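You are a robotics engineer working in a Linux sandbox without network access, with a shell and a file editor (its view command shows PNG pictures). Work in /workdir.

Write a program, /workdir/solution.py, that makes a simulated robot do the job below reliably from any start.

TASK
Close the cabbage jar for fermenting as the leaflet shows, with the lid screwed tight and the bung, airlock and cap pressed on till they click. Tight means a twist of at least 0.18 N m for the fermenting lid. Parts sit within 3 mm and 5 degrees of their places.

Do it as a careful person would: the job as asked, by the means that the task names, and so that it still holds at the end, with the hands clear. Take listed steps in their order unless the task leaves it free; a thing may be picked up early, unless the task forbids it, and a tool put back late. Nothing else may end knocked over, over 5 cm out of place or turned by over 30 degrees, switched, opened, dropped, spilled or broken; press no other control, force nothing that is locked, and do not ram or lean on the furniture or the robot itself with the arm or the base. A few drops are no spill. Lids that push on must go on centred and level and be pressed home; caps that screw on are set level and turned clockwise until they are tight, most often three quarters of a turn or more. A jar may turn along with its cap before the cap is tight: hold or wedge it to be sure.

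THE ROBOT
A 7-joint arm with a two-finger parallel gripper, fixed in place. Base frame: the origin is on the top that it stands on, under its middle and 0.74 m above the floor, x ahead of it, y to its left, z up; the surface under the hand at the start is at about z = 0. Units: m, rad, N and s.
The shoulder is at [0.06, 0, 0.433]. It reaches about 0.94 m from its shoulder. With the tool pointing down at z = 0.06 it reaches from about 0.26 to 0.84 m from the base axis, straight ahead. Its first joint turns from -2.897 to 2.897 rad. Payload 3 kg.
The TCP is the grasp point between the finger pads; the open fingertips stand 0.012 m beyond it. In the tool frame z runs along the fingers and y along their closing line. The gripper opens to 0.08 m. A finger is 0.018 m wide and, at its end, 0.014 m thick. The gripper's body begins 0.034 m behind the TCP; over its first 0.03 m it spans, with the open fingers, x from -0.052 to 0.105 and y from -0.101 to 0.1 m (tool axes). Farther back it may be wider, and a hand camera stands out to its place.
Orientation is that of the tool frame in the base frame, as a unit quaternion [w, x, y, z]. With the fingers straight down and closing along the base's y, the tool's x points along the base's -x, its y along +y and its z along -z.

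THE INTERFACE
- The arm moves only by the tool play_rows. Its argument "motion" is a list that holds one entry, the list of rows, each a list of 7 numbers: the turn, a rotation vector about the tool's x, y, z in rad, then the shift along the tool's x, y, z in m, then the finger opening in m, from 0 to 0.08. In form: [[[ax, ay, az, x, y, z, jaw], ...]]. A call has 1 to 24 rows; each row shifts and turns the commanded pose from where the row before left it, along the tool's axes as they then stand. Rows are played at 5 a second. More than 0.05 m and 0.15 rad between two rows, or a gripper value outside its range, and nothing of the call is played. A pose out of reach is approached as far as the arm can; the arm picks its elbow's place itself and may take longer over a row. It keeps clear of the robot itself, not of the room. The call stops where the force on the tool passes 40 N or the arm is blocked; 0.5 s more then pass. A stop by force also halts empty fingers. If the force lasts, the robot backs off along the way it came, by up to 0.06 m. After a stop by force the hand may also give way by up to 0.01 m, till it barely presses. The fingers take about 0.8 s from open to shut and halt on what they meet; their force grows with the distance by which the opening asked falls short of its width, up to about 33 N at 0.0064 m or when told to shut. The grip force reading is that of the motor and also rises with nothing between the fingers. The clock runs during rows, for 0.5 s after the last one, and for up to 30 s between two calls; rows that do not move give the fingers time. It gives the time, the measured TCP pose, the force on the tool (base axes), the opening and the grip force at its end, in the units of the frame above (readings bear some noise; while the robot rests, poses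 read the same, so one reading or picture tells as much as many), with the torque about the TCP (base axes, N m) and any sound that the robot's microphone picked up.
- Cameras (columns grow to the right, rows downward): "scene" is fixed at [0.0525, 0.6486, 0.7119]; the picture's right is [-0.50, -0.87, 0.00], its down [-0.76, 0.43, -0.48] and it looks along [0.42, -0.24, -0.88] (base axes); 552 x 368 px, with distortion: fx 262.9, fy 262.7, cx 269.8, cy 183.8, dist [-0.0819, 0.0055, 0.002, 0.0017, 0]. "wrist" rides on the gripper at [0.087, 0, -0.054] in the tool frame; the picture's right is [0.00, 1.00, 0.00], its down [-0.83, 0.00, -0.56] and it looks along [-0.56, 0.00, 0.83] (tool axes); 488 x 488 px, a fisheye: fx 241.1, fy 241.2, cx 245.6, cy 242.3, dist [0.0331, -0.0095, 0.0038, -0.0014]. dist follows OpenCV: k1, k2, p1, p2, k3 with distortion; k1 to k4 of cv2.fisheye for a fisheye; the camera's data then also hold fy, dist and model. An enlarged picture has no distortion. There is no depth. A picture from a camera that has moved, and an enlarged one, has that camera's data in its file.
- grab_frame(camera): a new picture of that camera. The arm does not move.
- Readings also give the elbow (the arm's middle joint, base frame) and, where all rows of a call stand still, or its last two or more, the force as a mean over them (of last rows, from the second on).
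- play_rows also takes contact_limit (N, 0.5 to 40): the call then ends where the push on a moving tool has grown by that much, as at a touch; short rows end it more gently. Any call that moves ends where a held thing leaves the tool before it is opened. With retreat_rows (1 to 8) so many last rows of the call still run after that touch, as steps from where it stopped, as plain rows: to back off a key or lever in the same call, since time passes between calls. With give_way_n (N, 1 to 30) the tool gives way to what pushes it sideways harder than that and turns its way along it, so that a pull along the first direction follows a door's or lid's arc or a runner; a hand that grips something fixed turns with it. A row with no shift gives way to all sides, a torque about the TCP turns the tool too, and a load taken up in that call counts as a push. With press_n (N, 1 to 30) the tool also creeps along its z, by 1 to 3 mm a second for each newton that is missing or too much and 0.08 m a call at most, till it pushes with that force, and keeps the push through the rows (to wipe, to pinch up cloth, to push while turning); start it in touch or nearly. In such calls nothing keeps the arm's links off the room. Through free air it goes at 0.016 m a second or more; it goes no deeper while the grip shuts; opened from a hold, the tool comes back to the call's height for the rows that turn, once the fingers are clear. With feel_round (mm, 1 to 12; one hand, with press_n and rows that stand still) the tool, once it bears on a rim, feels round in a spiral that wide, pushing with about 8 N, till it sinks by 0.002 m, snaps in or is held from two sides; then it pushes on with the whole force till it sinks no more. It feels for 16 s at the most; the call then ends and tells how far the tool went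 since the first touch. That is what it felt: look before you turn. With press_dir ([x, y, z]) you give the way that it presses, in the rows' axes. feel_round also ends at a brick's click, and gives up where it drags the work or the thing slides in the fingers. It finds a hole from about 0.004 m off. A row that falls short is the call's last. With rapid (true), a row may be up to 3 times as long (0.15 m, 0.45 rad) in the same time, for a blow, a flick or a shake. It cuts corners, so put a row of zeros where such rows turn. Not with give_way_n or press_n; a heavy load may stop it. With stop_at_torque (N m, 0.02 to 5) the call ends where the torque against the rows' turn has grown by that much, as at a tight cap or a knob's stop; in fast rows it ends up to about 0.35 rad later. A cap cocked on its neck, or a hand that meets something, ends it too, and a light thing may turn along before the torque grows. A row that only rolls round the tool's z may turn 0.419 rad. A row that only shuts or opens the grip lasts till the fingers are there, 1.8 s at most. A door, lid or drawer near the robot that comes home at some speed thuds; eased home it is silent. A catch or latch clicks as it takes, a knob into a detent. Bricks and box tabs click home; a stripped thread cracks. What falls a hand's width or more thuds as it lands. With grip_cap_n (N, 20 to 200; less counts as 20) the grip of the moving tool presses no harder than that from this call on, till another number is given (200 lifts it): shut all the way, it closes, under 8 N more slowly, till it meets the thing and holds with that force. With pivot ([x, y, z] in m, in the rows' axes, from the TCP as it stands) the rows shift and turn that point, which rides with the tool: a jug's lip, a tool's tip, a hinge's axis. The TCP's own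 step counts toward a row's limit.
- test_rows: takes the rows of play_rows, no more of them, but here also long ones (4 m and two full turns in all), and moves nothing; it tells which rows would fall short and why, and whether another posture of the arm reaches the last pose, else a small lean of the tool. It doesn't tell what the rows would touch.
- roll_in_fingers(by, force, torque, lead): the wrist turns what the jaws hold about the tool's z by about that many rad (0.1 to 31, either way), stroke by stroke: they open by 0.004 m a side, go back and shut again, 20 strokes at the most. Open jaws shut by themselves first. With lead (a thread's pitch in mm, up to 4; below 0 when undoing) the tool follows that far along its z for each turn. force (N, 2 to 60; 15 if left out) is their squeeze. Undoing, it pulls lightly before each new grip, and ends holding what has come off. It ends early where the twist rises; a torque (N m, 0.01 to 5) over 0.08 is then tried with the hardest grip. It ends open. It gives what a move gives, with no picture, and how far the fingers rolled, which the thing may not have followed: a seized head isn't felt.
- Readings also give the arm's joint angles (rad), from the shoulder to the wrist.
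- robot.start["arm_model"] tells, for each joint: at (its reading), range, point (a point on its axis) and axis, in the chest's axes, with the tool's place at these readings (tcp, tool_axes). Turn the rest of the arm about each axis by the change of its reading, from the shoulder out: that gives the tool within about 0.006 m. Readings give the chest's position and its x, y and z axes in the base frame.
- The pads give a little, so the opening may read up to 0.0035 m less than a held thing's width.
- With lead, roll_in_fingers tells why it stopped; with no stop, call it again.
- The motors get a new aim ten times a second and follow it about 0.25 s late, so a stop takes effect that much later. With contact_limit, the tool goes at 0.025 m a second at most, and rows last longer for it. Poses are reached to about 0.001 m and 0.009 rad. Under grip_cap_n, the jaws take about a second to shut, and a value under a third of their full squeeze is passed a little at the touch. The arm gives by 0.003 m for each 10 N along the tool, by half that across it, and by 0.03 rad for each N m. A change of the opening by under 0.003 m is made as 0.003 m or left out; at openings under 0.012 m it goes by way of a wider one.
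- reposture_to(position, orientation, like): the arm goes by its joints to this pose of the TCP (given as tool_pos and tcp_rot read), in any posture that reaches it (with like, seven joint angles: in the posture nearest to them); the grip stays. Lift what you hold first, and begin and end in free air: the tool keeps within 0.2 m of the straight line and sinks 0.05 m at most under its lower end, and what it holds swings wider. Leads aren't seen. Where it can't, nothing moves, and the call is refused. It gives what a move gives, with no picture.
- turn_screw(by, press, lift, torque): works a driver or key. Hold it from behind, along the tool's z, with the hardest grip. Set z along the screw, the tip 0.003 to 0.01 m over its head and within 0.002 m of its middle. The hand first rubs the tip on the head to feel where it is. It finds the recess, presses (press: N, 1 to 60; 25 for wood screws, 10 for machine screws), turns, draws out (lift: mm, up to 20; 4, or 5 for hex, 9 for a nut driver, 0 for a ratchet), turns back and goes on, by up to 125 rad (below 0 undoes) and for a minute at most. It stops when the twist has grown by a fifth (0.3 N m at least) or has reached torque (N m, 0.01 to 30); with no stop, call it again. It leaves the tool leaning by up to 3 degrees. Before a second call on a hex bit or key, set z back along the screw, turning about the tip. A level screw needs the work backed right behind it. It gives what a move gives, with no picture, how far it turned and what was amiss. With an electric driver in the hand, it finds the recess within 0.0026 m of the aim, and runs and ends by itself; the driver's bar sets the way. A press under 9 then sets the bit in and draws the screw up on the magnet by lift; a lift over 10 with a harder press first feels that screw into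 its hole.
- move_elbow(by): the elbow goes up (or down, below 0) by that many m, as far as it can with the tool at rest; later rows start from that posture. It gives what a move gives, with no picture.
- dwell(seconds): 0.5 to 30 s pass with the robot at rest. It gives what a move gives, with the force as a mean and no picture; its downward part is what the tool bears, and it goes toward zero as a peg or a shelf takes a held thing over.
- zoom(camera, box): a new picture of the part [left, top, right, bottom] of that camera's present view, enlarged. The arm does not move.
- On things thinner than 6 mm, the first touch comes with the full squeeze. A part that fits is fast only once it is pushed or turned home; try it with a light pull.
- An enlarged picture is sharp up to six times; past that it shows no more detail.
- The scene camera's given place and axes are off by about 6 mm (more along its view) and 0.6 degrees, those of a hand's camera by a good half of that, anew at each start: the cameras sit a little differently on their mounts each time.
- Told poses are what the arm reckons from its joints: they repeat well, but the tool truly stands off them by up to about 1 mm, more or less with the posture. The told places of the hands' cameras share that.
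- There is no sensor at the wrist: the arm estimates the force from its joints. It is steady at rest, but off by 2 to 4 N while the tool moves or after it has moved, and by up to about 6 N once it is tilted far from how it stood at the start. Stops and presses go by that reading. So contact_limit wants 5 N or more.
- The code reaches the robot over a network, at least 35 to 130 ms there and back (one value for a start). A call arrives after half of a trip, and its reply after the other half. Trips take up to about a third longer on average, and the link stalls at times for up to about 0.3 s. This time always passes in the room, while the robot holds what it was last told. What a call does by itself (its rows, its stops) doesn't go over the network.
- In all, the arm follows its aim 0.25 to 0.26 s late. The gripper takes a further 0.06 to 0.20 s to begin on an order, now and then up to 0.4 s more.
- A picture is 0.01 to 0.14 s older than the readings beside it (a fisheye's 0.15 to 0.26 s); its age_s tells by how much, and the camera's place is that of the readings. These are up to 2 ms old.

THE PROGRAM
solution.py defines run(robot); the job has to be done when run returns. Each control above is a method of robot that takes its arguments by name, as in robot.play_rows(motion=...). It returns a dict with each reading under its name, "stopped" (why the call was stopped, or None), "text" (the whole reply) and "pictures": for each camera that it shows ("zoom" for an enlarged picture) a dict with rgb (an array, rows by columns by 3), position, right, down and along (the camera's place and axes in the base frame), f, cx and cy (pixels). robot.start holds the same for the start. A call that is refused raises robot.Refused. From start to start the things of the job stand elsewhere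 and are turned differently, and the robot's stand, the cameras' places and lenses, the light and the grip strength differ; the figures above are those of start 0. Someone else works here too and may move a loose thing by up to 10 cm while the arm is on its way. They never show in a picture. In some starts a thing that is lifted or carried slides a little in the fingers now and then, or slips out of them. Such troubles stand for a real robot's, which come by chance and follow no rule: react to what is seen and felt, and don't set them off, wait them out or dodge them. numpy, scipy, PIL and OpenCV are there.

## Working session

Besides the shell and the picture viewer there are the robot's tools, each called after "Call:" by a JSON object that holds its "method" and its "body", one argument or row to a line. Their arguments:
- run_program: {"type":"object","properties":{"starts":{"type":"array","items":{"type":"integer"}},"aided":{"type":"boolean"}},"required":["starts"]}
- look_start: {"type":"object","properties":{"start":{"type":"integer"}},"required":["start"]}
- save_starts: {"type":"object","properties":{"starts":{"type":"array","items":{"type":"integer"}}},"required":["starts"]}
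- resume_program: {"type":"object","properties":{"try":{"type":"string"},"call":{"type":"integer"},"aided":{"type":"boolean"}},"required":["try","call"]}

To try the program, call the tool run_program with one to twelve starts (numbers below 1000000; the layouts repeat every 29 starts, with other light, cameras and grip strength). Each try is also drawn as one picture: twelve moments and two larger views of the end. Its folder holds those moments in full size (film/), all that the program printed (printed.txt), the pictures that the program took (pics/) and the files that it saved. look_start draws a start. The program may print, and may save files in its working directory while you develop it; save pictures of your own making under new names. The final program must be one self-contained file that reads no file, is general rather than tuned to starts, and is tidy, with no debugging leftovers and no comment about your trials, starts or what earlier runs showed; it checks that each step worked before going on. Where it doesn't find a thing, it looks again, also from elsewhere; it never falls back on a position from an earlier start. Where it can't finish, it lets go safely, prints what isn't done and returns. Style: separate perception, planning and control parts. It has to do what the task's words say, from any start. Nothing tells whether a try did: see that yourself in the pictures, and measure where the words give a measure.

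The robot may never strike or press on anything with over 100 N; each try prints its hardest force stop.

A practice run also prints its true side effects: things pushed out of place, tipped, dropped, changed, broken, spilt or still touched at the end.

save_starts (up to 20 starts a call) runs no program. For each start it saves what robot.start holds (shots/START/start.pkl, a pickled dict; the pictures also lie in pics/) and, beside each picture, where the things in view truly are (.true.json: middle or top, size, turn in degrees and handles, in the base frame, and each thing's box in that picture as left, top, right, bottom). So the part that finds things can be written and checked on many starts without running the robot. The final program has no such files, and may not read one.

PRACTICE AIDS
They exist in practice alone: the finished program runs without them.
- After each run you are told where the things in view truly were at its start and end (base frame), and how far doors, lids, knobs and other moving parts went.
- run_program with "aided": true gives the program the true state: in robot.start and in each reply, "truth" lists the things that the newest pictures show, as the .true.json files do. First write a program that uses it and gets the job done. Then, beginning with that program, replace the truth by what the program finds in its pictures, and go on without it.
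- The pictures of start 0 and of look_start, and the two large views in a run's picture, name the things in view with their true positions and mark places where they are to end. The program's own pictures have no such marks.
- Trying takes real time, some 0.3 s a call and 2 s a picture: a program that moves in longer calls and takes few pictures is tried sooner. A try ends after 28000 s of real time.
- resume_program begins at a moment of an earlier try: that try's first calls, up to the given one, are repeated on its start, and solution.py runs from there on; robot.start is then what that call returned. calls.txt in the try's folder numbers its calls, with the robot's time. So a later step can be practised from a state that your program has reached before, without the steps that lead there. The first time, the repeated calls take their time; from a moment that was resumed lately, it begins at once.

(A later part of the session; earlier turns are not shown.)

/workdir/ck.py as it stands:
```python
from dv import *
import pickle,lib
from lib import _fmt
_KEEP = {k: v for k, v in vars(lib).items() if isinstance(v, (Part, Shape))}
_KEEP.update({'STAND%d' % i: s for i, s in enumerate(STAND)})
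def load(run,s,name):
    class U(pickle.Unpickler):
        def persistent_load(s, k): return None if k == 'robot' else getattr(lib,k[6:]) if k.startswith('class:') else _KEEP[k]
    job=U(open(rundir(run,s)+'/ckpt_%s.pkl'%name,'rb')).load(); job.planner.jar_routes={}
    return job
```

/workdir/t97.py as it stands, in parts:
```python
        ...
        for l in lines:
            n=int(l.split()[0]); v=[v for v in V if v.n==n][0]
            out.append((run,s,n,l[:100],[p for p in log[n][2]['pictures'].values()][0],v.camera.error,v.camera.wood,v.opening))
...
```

```bash
cd /workdir && sed -i "s/n=int(l.split()\[0\]);/n=int(re.search(r'(\\\\d+) in hand',l).group(1));/" t97.py && grep -n "n=int" t97.py; python t97.py 2>&1 | cut -c1-200 | head -90
```

```text
13:            n=int(re.search(r'(\d+) in hand',l).group(1)); v=[v for v in V if v.n==n][0]
121 235 22.9   0 0.84/1.00/-0.2,+0.7 0.70/0.83/+0.2,+1.3 0.39/0.57/+0.2,+1.4 0.62/0.66/-0.0,+1.0 0.46/0.51/+0.0,+1.0
121 247 23.5   0 0.75/0.63/+0.4,+1.1 0.57/0.53/+0.0,+1.2 0.32/0.38/-0.2,+1.3 0.51/0.41/+0.5,+1.1 0.40/0.32/+0.2,+1.0
122 212 23.0   0 0.49/0.91/-0.3,+0.1 0.42/0.87/+0.3,+0.7 0.25/0.58/+0.1,+0.7 0.36/0.68/+0.2,+0.4 0.22/0.50/-0.2,+0.3
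122 224 23.4   0 0.43/0.53/+0.3,+0.4 0.27/0.42/+0.1,+0.6 0.18/0.29/+0.0,+0.7 0.26/0.35/+0.1,+0.2 0.23/0.32/+0.2,+0.3
122 251 23.4   0 0.46/0.59/+0.2,+0.5 0.32/0.49/+0.2,+0.8 0.21/0.38/-0.3,+0.8 0.30/0.46/+0.2,+0.6 0.21/0.32/+0.0,+0.5
123 214 24.1   0 0.66/0.80/-0.1,+0.1 0.63/0.71/+0.2,+0.5 0.33/0.54/+0.2,+0.7 0.47/0.65/+0.1,+0.4 0.35/0.51/+0.1,+0.3
123 227 23.8   0 0.59/0.63/+0.4,+0.3 0.55/0.44/+0.5,+0.7 0.34/0.33/-0.2,+0.4 0.41/0.47/+0.6,+0.5 0.29/0.35/+0.4,+0.4
124 202 24.2   0 0.83/0.83/-0.0,-0.0 0.48/0.60/+0.3,+0.4 0.27/0.47/-0.1,+0.1 0.46/0.63/+0.1,+0.1 0.34/0.43/-0.1,-0.0
125 202 22.9   0 0.83/0.95/-0.4,+0.7 0.65/0.97/+0.2,+1.3 0.32/0.54/+0.1,+1.4 0.53/0.64/-0.1,+0.9 0.37/0.47/-0.2,+0.8
126 246 22.3  11 0.55/0.82/-0.4,+0.6 0.60/0.84/-0.2,+0.9 0.48/0.59/+0.0,+0.6 0.71/0.71/-0.4,+0.6 0.63/0.64/+0.3,+1.3
126 258 24.8  11 0.74/0.70/-0.1,+1.1 0.45/0.64/-0.4,+1.2 0.28/0.44/-0.2,+1.1 0.41/0.57/-0.1,+1.2 0.37/0.40/-0.2,+1.1
127 229 24.3   0 0.83/0.72/+0.1,+0.7 0.54/0.63/+0.6,+1.2 0.33/0.45/-0.6,+0.9 0.51/0.58/+0.2,+0.8 0.41/0.43/+0.0,+0.7
127 241 24.7   0 0.66/0.49/+0.5,+1.0 0.46/0.43/-0.0,+1.0 0.34/0.29/-0.5,+1.0 0.43/0.39/+0.2,+0.9 0.33/0.32/+0.2,+0.8
128 224 23.9   0 0.78/0.81/+0.1,-0.3 0.51/0.61/+0.6,+0.3 0.25/0.39/-0.3,+0.1 0.43/0.58/+0.3,-0.0 0.36/0.45/+0.3,-0.1
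128 236 23.4   0 0.65/0.60/+0.4,+0.2 0.41/0.49/+0.1,+0.3 0.34/0.37/-0.4,+0.2 0.45/0.41/+0.2,+0.1 0.31/0.30/+0.1,+0.1
129 207 24.0   0 0.60/0.81/-0.1,+0.5 0.48/0.60/+0.5,+1.1 0.27/0.50/+0.1,+1.0 0.38/0.60/+0.2,+0.8 0.28/0.50/+0.2,+0.8
129 223 22.5   0 0.36/0.85/+0.1,-1.1 0.25/0.77/+0.2,-0.9 0.17/0.54/+0.5,-0.4 0.27/0.64/+0.1,-1.1 0.18/0.53/+0.0,-1.1
129 235 23.4 -10 0.55/0.34/+0.6,+2.9 0.55/0.33/+0.8,+3.1 0.21/0.23/+0.6,+2.0 0.44/0.28/+0.8,+3.0 0.32/0.21/+0.7,+2.9
130 210 24.4   0 0.83/0.88/-0.2,-1.0 0.59/0.71/+0.3,-0.4 0.36/0.53/-0.0,-0.5 0.53/0.67/+0.1,-0.7 0.32/0.46/+0.2,-0.9
130 226 24.0   0 0.56/0.90/+0.4,-0.7 0.47/0.77/+0.8,-0.4 0.32/0.57/+0.3,-0.6 0.33/0.64/+0.4,-0.6 0.24/0.48/+0.3,-0.9
130 238 24.8  -6 0.40/0.38/+0.3,+1.0 0.32/0.36/+0.4,+1.3 0.18/0.39/+0.2,+1.5 0.29/0.38/+0.5,+1.2 0.19/0.33/+0.2,+1.1
130 265 24.8   0 0.62/0.49/+0.0,+0.3 0.51/0.42/+0.4,+0.8 0.26/0.37/-0.1,+0.8 0.43/0.40/+0.4,+0.7 0.29/0.35/+0.3,+0.6
131 216 23.0   0 0.84/0.99/-0.4,-1.2 0.62/0.87/+0.2,-0.6 0.28/0.52/+0.1,-0.3 0.58/0.71/-0.2,-0.9 0.29/0.49/-0.0,-1.0
131 228 23.5   0 0.74/0.61/+0.4,-0.9 0.49/0.56/-0.2,-0.8 0.28/0.41/-0.3,-0.7 0.48/0.43/+0.4,-0.9 0.30/0.34/-0.0,-1.0
132 239 24.3   0 0.73/0.76/-0.4,+0.3 0.58/0.65/+0.3,+0.9 0.34/0.56/+0.1,+1.0 0.47/0.68/+0.1,+0.6 0.38/0.51/-0.1,+0.5
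132 251 24.6   0 0.56/0.46/+0.4,+0.7 0.41/0.40/+0.2,+0.9 0.30/0.29/-0.3,+0.9 0.39/0.41/+0.5,+0.8 0.30/0.32/+0.2,+0.7
133 221 24.4   0 0.80/0.70/+0.3,+0.2 0.49/0.63/+0.6,+0.6 0.33/0.38/-0.2,+0.3 0.49/0.60/+0.4,+0.3 0.34/0.38/+0.0,+0.0
133 233 24.6   0 0.71/0.50/+0.4,+0.4 0.40/0.43/-0.1,+0.3 0.28/0.32/-0.2,+0.6 0.41/0.36/+0.4,+0.3 0.29/0.31/+0.3,+0.2
134 218 22.9  17 0.49/0.77/+0.3,+0.1 0.26/0.52/+0.1,+0.4 0.16/0.25/-0.1,+0.7 0.26/0.48/+0.3,+0.0 0.25/0.32/+0.4,+0.0
134 230 23.5  16 0.59/0.79/+0.4,-0.5 0.28/0.64/+0.2,-0.1 0.21/0.42/+0.8,-1.6 0.34/0.58/+0.7,-0.3 0.33/0.33/+0.6,-0.5
135 317 24.5  11 0.68/0.64/-0.1,-1.1 0.39/0.62/+0.5,-0.2 0.23/0.32/+0.2,-0.4 0.40/0.56/+0.3,-0.8 0.27/0.38/+0.3,-0.8
135 329 24.7  11 0.65/0.66/+0.2,-0.9 0.34/0.66/+0.4,-0.5 0.24/0.39/+0.5,-1.0 0.40/0.60/+0.5,-0.7 0.34/0.37/+0.3,-0.9
136 438 21.5 -17 0.19/0.06/-0.5,-1.7 0.21/0.06/-0.1,-1.7 0.21/0.01/-0.3,-1.6 0.18/0.05/-0.1,-1.6 0.22/0.02/-0.5,-1.4
136 486 22.9  17 0.80/0.76/+0.4,-2.8 0.57/0.59/+1.4,-2.6 0.22/0.38/+0.6,-1.5 0.48/0.52/+1.1,-2.2 0.30/0.24/+1.0,-2.3
137 274 23.7   0 0.83/0.88/-0.1,+0.5 0.62/0.76/+0.2,+1.0 0.22/0.41/+0.2,+1.3 0.61/0.59/+0.2,+0.7 0.39/0.45/-0.1,+0.5
137 286 23.9   0 0.67/0.57/+0.5,+0.1 0.42/0.45/-0.1,+0.1 0.23/0.35/-0.3,+0.3 0.43/0.46/+0.4,+0.0 0.33/0.31/+0.3,-0.1
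138 313 21.2  17 0.06/0.12/+2.2,-6.8 0.11/0.11/+2.4,-7.0 0.13/0.13/+2.4,-7.5 0.19/0.04/+3.1,-9.8 0.10/-0.06/+2.3,-6.5
138 394 20.8  17 0.39/0.63/-0.4,+1.5 0.46/0.85/-0.3,+1.6 0.39/0.74/-0.2,+1.5 0.61/0.83/-0.5,+1.4 0.60/0.50/-0.1,+2.0
138 407 23.4  22 0.62/0.77/+0.3,+0.8 0.22/0.48/-0.3,+0.8 0.17/0.26/-0.5,+1.2 0.30/0.46/+0.1,+0.6 0.24/0.21/-0.0,+0.4
139 301 21.8   5 0.50/0.93/-0.4,-0.7 0.52/0.87/+0.2,-0.1 0.18/0.59/-0.1,+0.3 0.50/0.85/+0.1,-0.2 0.25/0.42/+0.2,-0.4
139 313 23.5   6 0.54/0.67/+0.2,+0.7 0.34/0.56/-0.4,+0.7 0.20/0.37/-0.0,+1.4 0.34/0.42/+0.1,+0.6 0.26/0.30/+0.2,+0.6
140 205 24.3 -11 0.65/0.86/-0.3,+0.0 0.53/0.75/+0.4,+0.5 0.36/0.60/+0.1,+0.4 0.42/0.73/+0.2,+0.3 0.32/0.59/+0.2,+0.3
141 228 23.0   0 0.81/0.94/-0.2,+0.5 0.53/0.88/+0.4,+1.0 0.37/0.61/-0.3,+0.7 0.49/0.67/+0.1,+0.7 0.36/0.43/-0.2,+0.5
141 240 23.6   0 0.71/0.64/+0.4,+1.0 0.50/0.55/+0.1,+1.2 0.38/0.29/-0.5,+1.1 0.48/0.40/+0.5,+1.1 0.30/0.33/+0.0,+0.9
142 220 24.4 -22 0.74/0.90/+0.4,+0.8 0.53/0.82/+0.6,+0.8 0.45/0.70/+0.4,+0.8 0.51/0.73/+0.6,+0.8 0.41/0.65/+0.5,+0.8
142 234 23.5 -21 0.27/0.38/+1.3,+3.3 0.25/0.34/+1.1,+3.3 0.27/0.32/+1.0,+3.3 0.28/0.34/+1.3,+3.3 0.24/0.27/+1.4,+3.4
143 213 23.0   0 0.64/0.94/-0.2,-0.9 0.52/0.84/+0.3,-0.3 0.25/0.55/-0.1,-0.5 0.40/0.72/+0.1,-0.6 0.29/0.43/-0.0,-0.7
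143 229 22.6   0 0.58/1.00/-0.5,-0.1 0.41/0.90/+0.1,+0.6 0.21/0.52/+0.5,+1.1 0.34/0.72/-0.2,+0.2 0.23/0.42/-0.1,+0.3
143 241 23.6   0 0.61/0.64/+0.5,+0.5 0.40/0.57/-0.1,+0.5 0.26/0.36/-0.0,+0.8 0.41/0.44/+0.4,+0.4 0.27/0.32/-0.0,+0.3
144 227 23.8   0 0.77/0.89/-0.0,-0.6 0.69/0.76/+0.4,-0.1 0.31/0.57/-0.0,-0.1 0.56/0.61/+0.4,-0.3 0.42/0.48/+0.2,-0.4
144 243 23.0   0 0.79/0.91/-0.4,+0.1 0.70/0.86/+0.0,+0.5 0.27/0.55/+0.2,+1.0 0.51/0.71/-0.2,+0.3 0.31/0.45/-0.1,+0.4
144 255 23.8   0 0.68/0.63/+0.3,-0.5 0.45/0.56/+0.2,-0.3 0.25/0.43/-0.2,-0.2 0.43/0.45/+0.3,-0.5 0.31/0.38/+0.3,-0.5
165 300 24.2  17 0.74/0.68/-0.2,-0.6 0.69/0.56/+0.5,+0.8 0.25/0.35/+0.1,+0.0 0.47/0.50/+0.4,+0.2 0.27/0.31/+0.3,-0.2
165 312 23.7  16 0.75/0.82/-0.0,-0.3 0.71/0.64/+0.6,+0.9 0.31/0.37/+0.8,-0.6 0.55/0.60/+0.5,+0.3 0.34/0.33/+0.6,+0.2
1003 221 24.5   0 0.64/0.72/+0.0,+0.1 0.46/0.57/+0.3,+0.5 0.29/0.44/+0.0,+0.5 0.36/0.61/+0.3,+0.4 0.27/0.41/+0.1,+0.3
1016 246 22.9   0 0.52/0.98/-0.2,+0.3 0.37/0.83/+0.4,+0.9 0.22/0.49/+0.1,+1.0 0.36/0.68/+0.0,+0.6 0.22/0.42/-0.1,+0.6
1021 215 21.6   0 0.37/0.94/-0.3,+0.5 0.48/0.97/-0.2,+0.8 0.35/0.78/+0.4,+1.4 0.51/0.91/-0.2,+0.7 0.32/0.61/+0.1,+0.9
1021 231 22.4   0 0.53/0.96/-1.3,+1.2 0.30/0.79/+0.0,+2.2 0.24/0.56/+0.6,+2.8 0.32/0.72/-0.2,+2.0 0.21/0.38/+0.1,+2.1
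1021 243 23.3   4 0.46/0.77/+0.2,+1.7 0.24/0.66/-0.2,+1.9 0.20/0.38/-0.1,+2.3 0.25/0.53/-0.2,+1.6 0.18/0.38/-0.1,+1.5
1034 277 24.3  11 0.77/0.72/+0.0,-0.8 0.55/0.70/+0.5,-0.1 0.30/0.41/+0.2,-0.5 0.45/0.55/+0.4,-0.6 0.31/0.40/+0.5,-0.6
1034 289 24.6  11 0.67/0.54/+0.4,-0.6 0.37/0.51/-0.3,-0.7 0.20/0.34/+0.2,-0.1 0.36/0.42/+0.5,-0.6 0.25/0.31/+0.4,-0.8
1047 230 23.9  -5 0.74/0.94/-0.2,+0.3 0.65/0.77/+0.7,+0.9 0.43/0.58/+0.4,+0.9 0.53/0.68/+0.1,+0.6 0.37/0.51/+0.1,+0.5
193 271 24.4  11 0.72/0.69/-0.1,-0.3 0.42/0.59/+0.3,+0.2 0.27/0.39/+0.3,+0.0 0.42/0.54/+0.1,-0.2 0.28/0.42/+0.3,-0.1
193 283 24.8  11 0.69/0.60/+0.0,-0.3 0.34/0.54/+0.2,+0.3 0.18/0.35/-0.0,+0.6 0.39/0.49/+0.2,-0.2 0.28/0.37/+0.1,-0.2
193193 207 24.3 -11 0.71/0.81/-0.1,-0.8 0.51/0.74/+0.1,-0.6 0.24/0.63/+0.1,-0.3 0.40/0.72/+0.2,-0.7 0.36/0.54/-0.3,-0.9
194 330 24.1  17 0.68/0.57/-0.4,+0.5 0.45/0.53/-0.1,+1.5 0.22/0.34/-0.4,+1.4 0.41/0.43/+0.1,+1.0 0.24/0.38/+1.9,-6.5
194 342 23.7  17 0.77/0.74/+0.1,+0.9 0.45/0.54/-0.4,+1.2 0.18/0.28/-0.4,+1.6 0.49/0.53/+0.3,+1.2 0.32/0.31/+0.1,+0.8
196 304 24.1  17 0.56/0.60/-0.1,+0.8 0.24/0.50/-0.4,+0.9 0.13/0.36/-0.4,+1.7 0.27/0.40/-0.1,+0.8 0.15/0.35/+2.6,-7.3
196 320 22.9  17 0.46/0.67/+0.5,+1.7 0.24/0.43/-0.6,+1.5 0.13/0.30/-0.5,+1.9 0.22/0.39/-0.0,+1.3 0.14/0.17/-0.1,+1.3
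196 352 20.6  17 0.20/0.54/-0.3,+0.5 0.30/0.68/-0.7,+0.6 0.21/0.62/-0.4,+1.0 0.34/0.66/-0.4,+0.4 0.40/0.39/+0.3,+1.2
196 384 22.2  16 0.47/0.76/-0.3,-0.1 0.36/0.62/+0.5,+0.2 0.19/0.38/-0.2,+1.2 0.44/0.52/+0.4,+0.7 0.26/0.20/+0.1,+0.2
196 399 24.4  17 0.46/0.53/-1.2,+4.7 0.16/0.23/-1.4,+4.9 0.19/0.30/-0.4,+1.9 0.17/0.33/-0.4,+3.1 0.13/0.26/-0.5,+2.7
196 427 22.9 -22 0.80/0.95/-0.3,-0.6 0.67/0.94/+0.4,-0.3 0.45/0.74/+0.1,-0.3 0.59/0.78/+0.4,-0.3 0.45/0.61/+0.1,-0.4
200 209 24.1 -22 0.75/0.93/+0.1,+0.1 0.65/0.79/+0.5,+0.2 0.48/0.62/-0.1,+0.2 0.55/0.66/+0.1,+0.1 0.42/0.56/+0.2,+0.1
200 221 23.8 -22 0.60/0.48/+0.3,+0.2 0.50/0.40/+0.1,+0.2 0.41/0.34/-0.3,+0.1 0.45/0.37/+0.1,+0.1 0.36/0.32/+0.0,+0.1
```

```bash
cd /workdir && grep -h "in hand bung <e0\.[0-4]" runs/0[6-9][0-9]*/dev.txt runs/10[0-2]*/dev.txt -H | sed 's/dev.txt//; s/runs.//' | cut -c1-140
```

```text
063_start10/:  . 302 in hand bung <e0.48 c0.72 s0.71> shift [-0.79 -0.24 -0.56] turn [-0.01 -1.53 0]
063_start9/:  . 200 in hand bung <e0.41 c0.87 s0.74> shift [-2.37 0.39 1.67] turn [0.09 -5.32 0]
064_start36/:  . 224 in hand bung <e0.35 c0.64 s0.77> shift [-3.77 0.2 1.54] turn [0.03 -8.69 0]
064_start36/:  . 255 in hand bung <e0.36 c0.67 s0.74> shift [-4.19 0.19 0.69] turn [-0.27 -9.74 -0.02]
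072_start63/:  . 263 in hand bung <e0.22 c0.25 s0.85> shift [-1.27 0.13 3.89] turn [0 -2.94 -0]
087_start74/:  . 269 in hand bung <e0.48 c0.94 s0.72> shift [-0.52 0.04 -0.45] turn [0.1 -1.12 0]
088_start117/:  . 233 in hand bung <e0.44 c0.61 s0.81> shift [0.5 -0.01 0.58] turn [-0.01 0.32 -0.01]
088_start117/:  . 260 in hand bung <e0.45 c0.65 s0.78> shift [0.46 0.26 -0.36] turn [-0.03 0.25 -0]
095_start122/:  . 212 in hand bung <e0.49 c0.94 s0.77> shift [-0.18 0.31 -0.02] turn [-0.17 0.32 0]
095_start122/:  . 224 in hand bung <e0.42 c0.49 s0.80> shift [0.32 0.03 -0.13] turn [0.03 0.15 -0]
095_start122/:  . 251 in hand bung <e0.48 c0.51 s0.85> shift [0.23 0.28 -0.5] turn [-0.08 0.43 0]
096_start130/:  . 238 in hand bung <e0.41 c0.39 s0.93> shift [0.56 -0.07 -0.14] turn [-0.08 0.94 0.01]
097_start134/:  . 218 in hand bung <e0.46 c0.75 s0.78> shift [0.34 0.19 0.08] turn [-0.01 0.39 -0]
098_start136/:  . 438 in hand bung <e0.18 c0.08 s0.83> shift [1.09 -0.15 1.28] turn [0.09 2.51 -0.03]
098_start138/:  . 313 in hand bung <e0.17 c0.05 s0.94> shift [-0.94 0.14 9.45] turn [0.02 -2.21 0.01]
098_start138/:  . 394 in hand bung <e0.47 c0.62 s0.75> shift [-2.71 0.16 -1.82] turn [0.08 -5.97 0.03]
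100_start1021/:  . 215 in hand bung <e0.48 c0.96 s0.74> shift [-0.29 0.27 -0.66] turn [-0.07 -0.76 -0]
102_start196/:  . 320 in hand bung <e0.44 c0.69 s0.74> shift [0.9 -0.08 -0.75] turn [0.22 1.56 0.06] 0.44/1.6 0.44/2.3 0.27/-0.4 0.29/-1.1 0
102_start196/:  . 352 in hand bung <e0.31 c0.84 s0.69> shift [-5.61 0.12 0.05] turn [-0.02 -12.95 -0.01] 0.21/0.1 0.31/-12.9 0.29/-0.7 0.29/
102_start196/:  . 384 in hand bung <e0.48 c0.69 s0.75> shift [-0.32 0.32 -0] turn [-0.24 -0.04 -0.07] 0.48/-0.0 0.43/-4.5 0.39/-1.0 0.37/-3.
102_start196/:  . 399 in hand bung <e0.27 c0.59 s0.88> shift [0.55 -0.07 -3.84] turn [-0.03 0.71 -0.01] 0.27/0.7 0.27/1.4 0.15/0.0 0.17/3.6 
```

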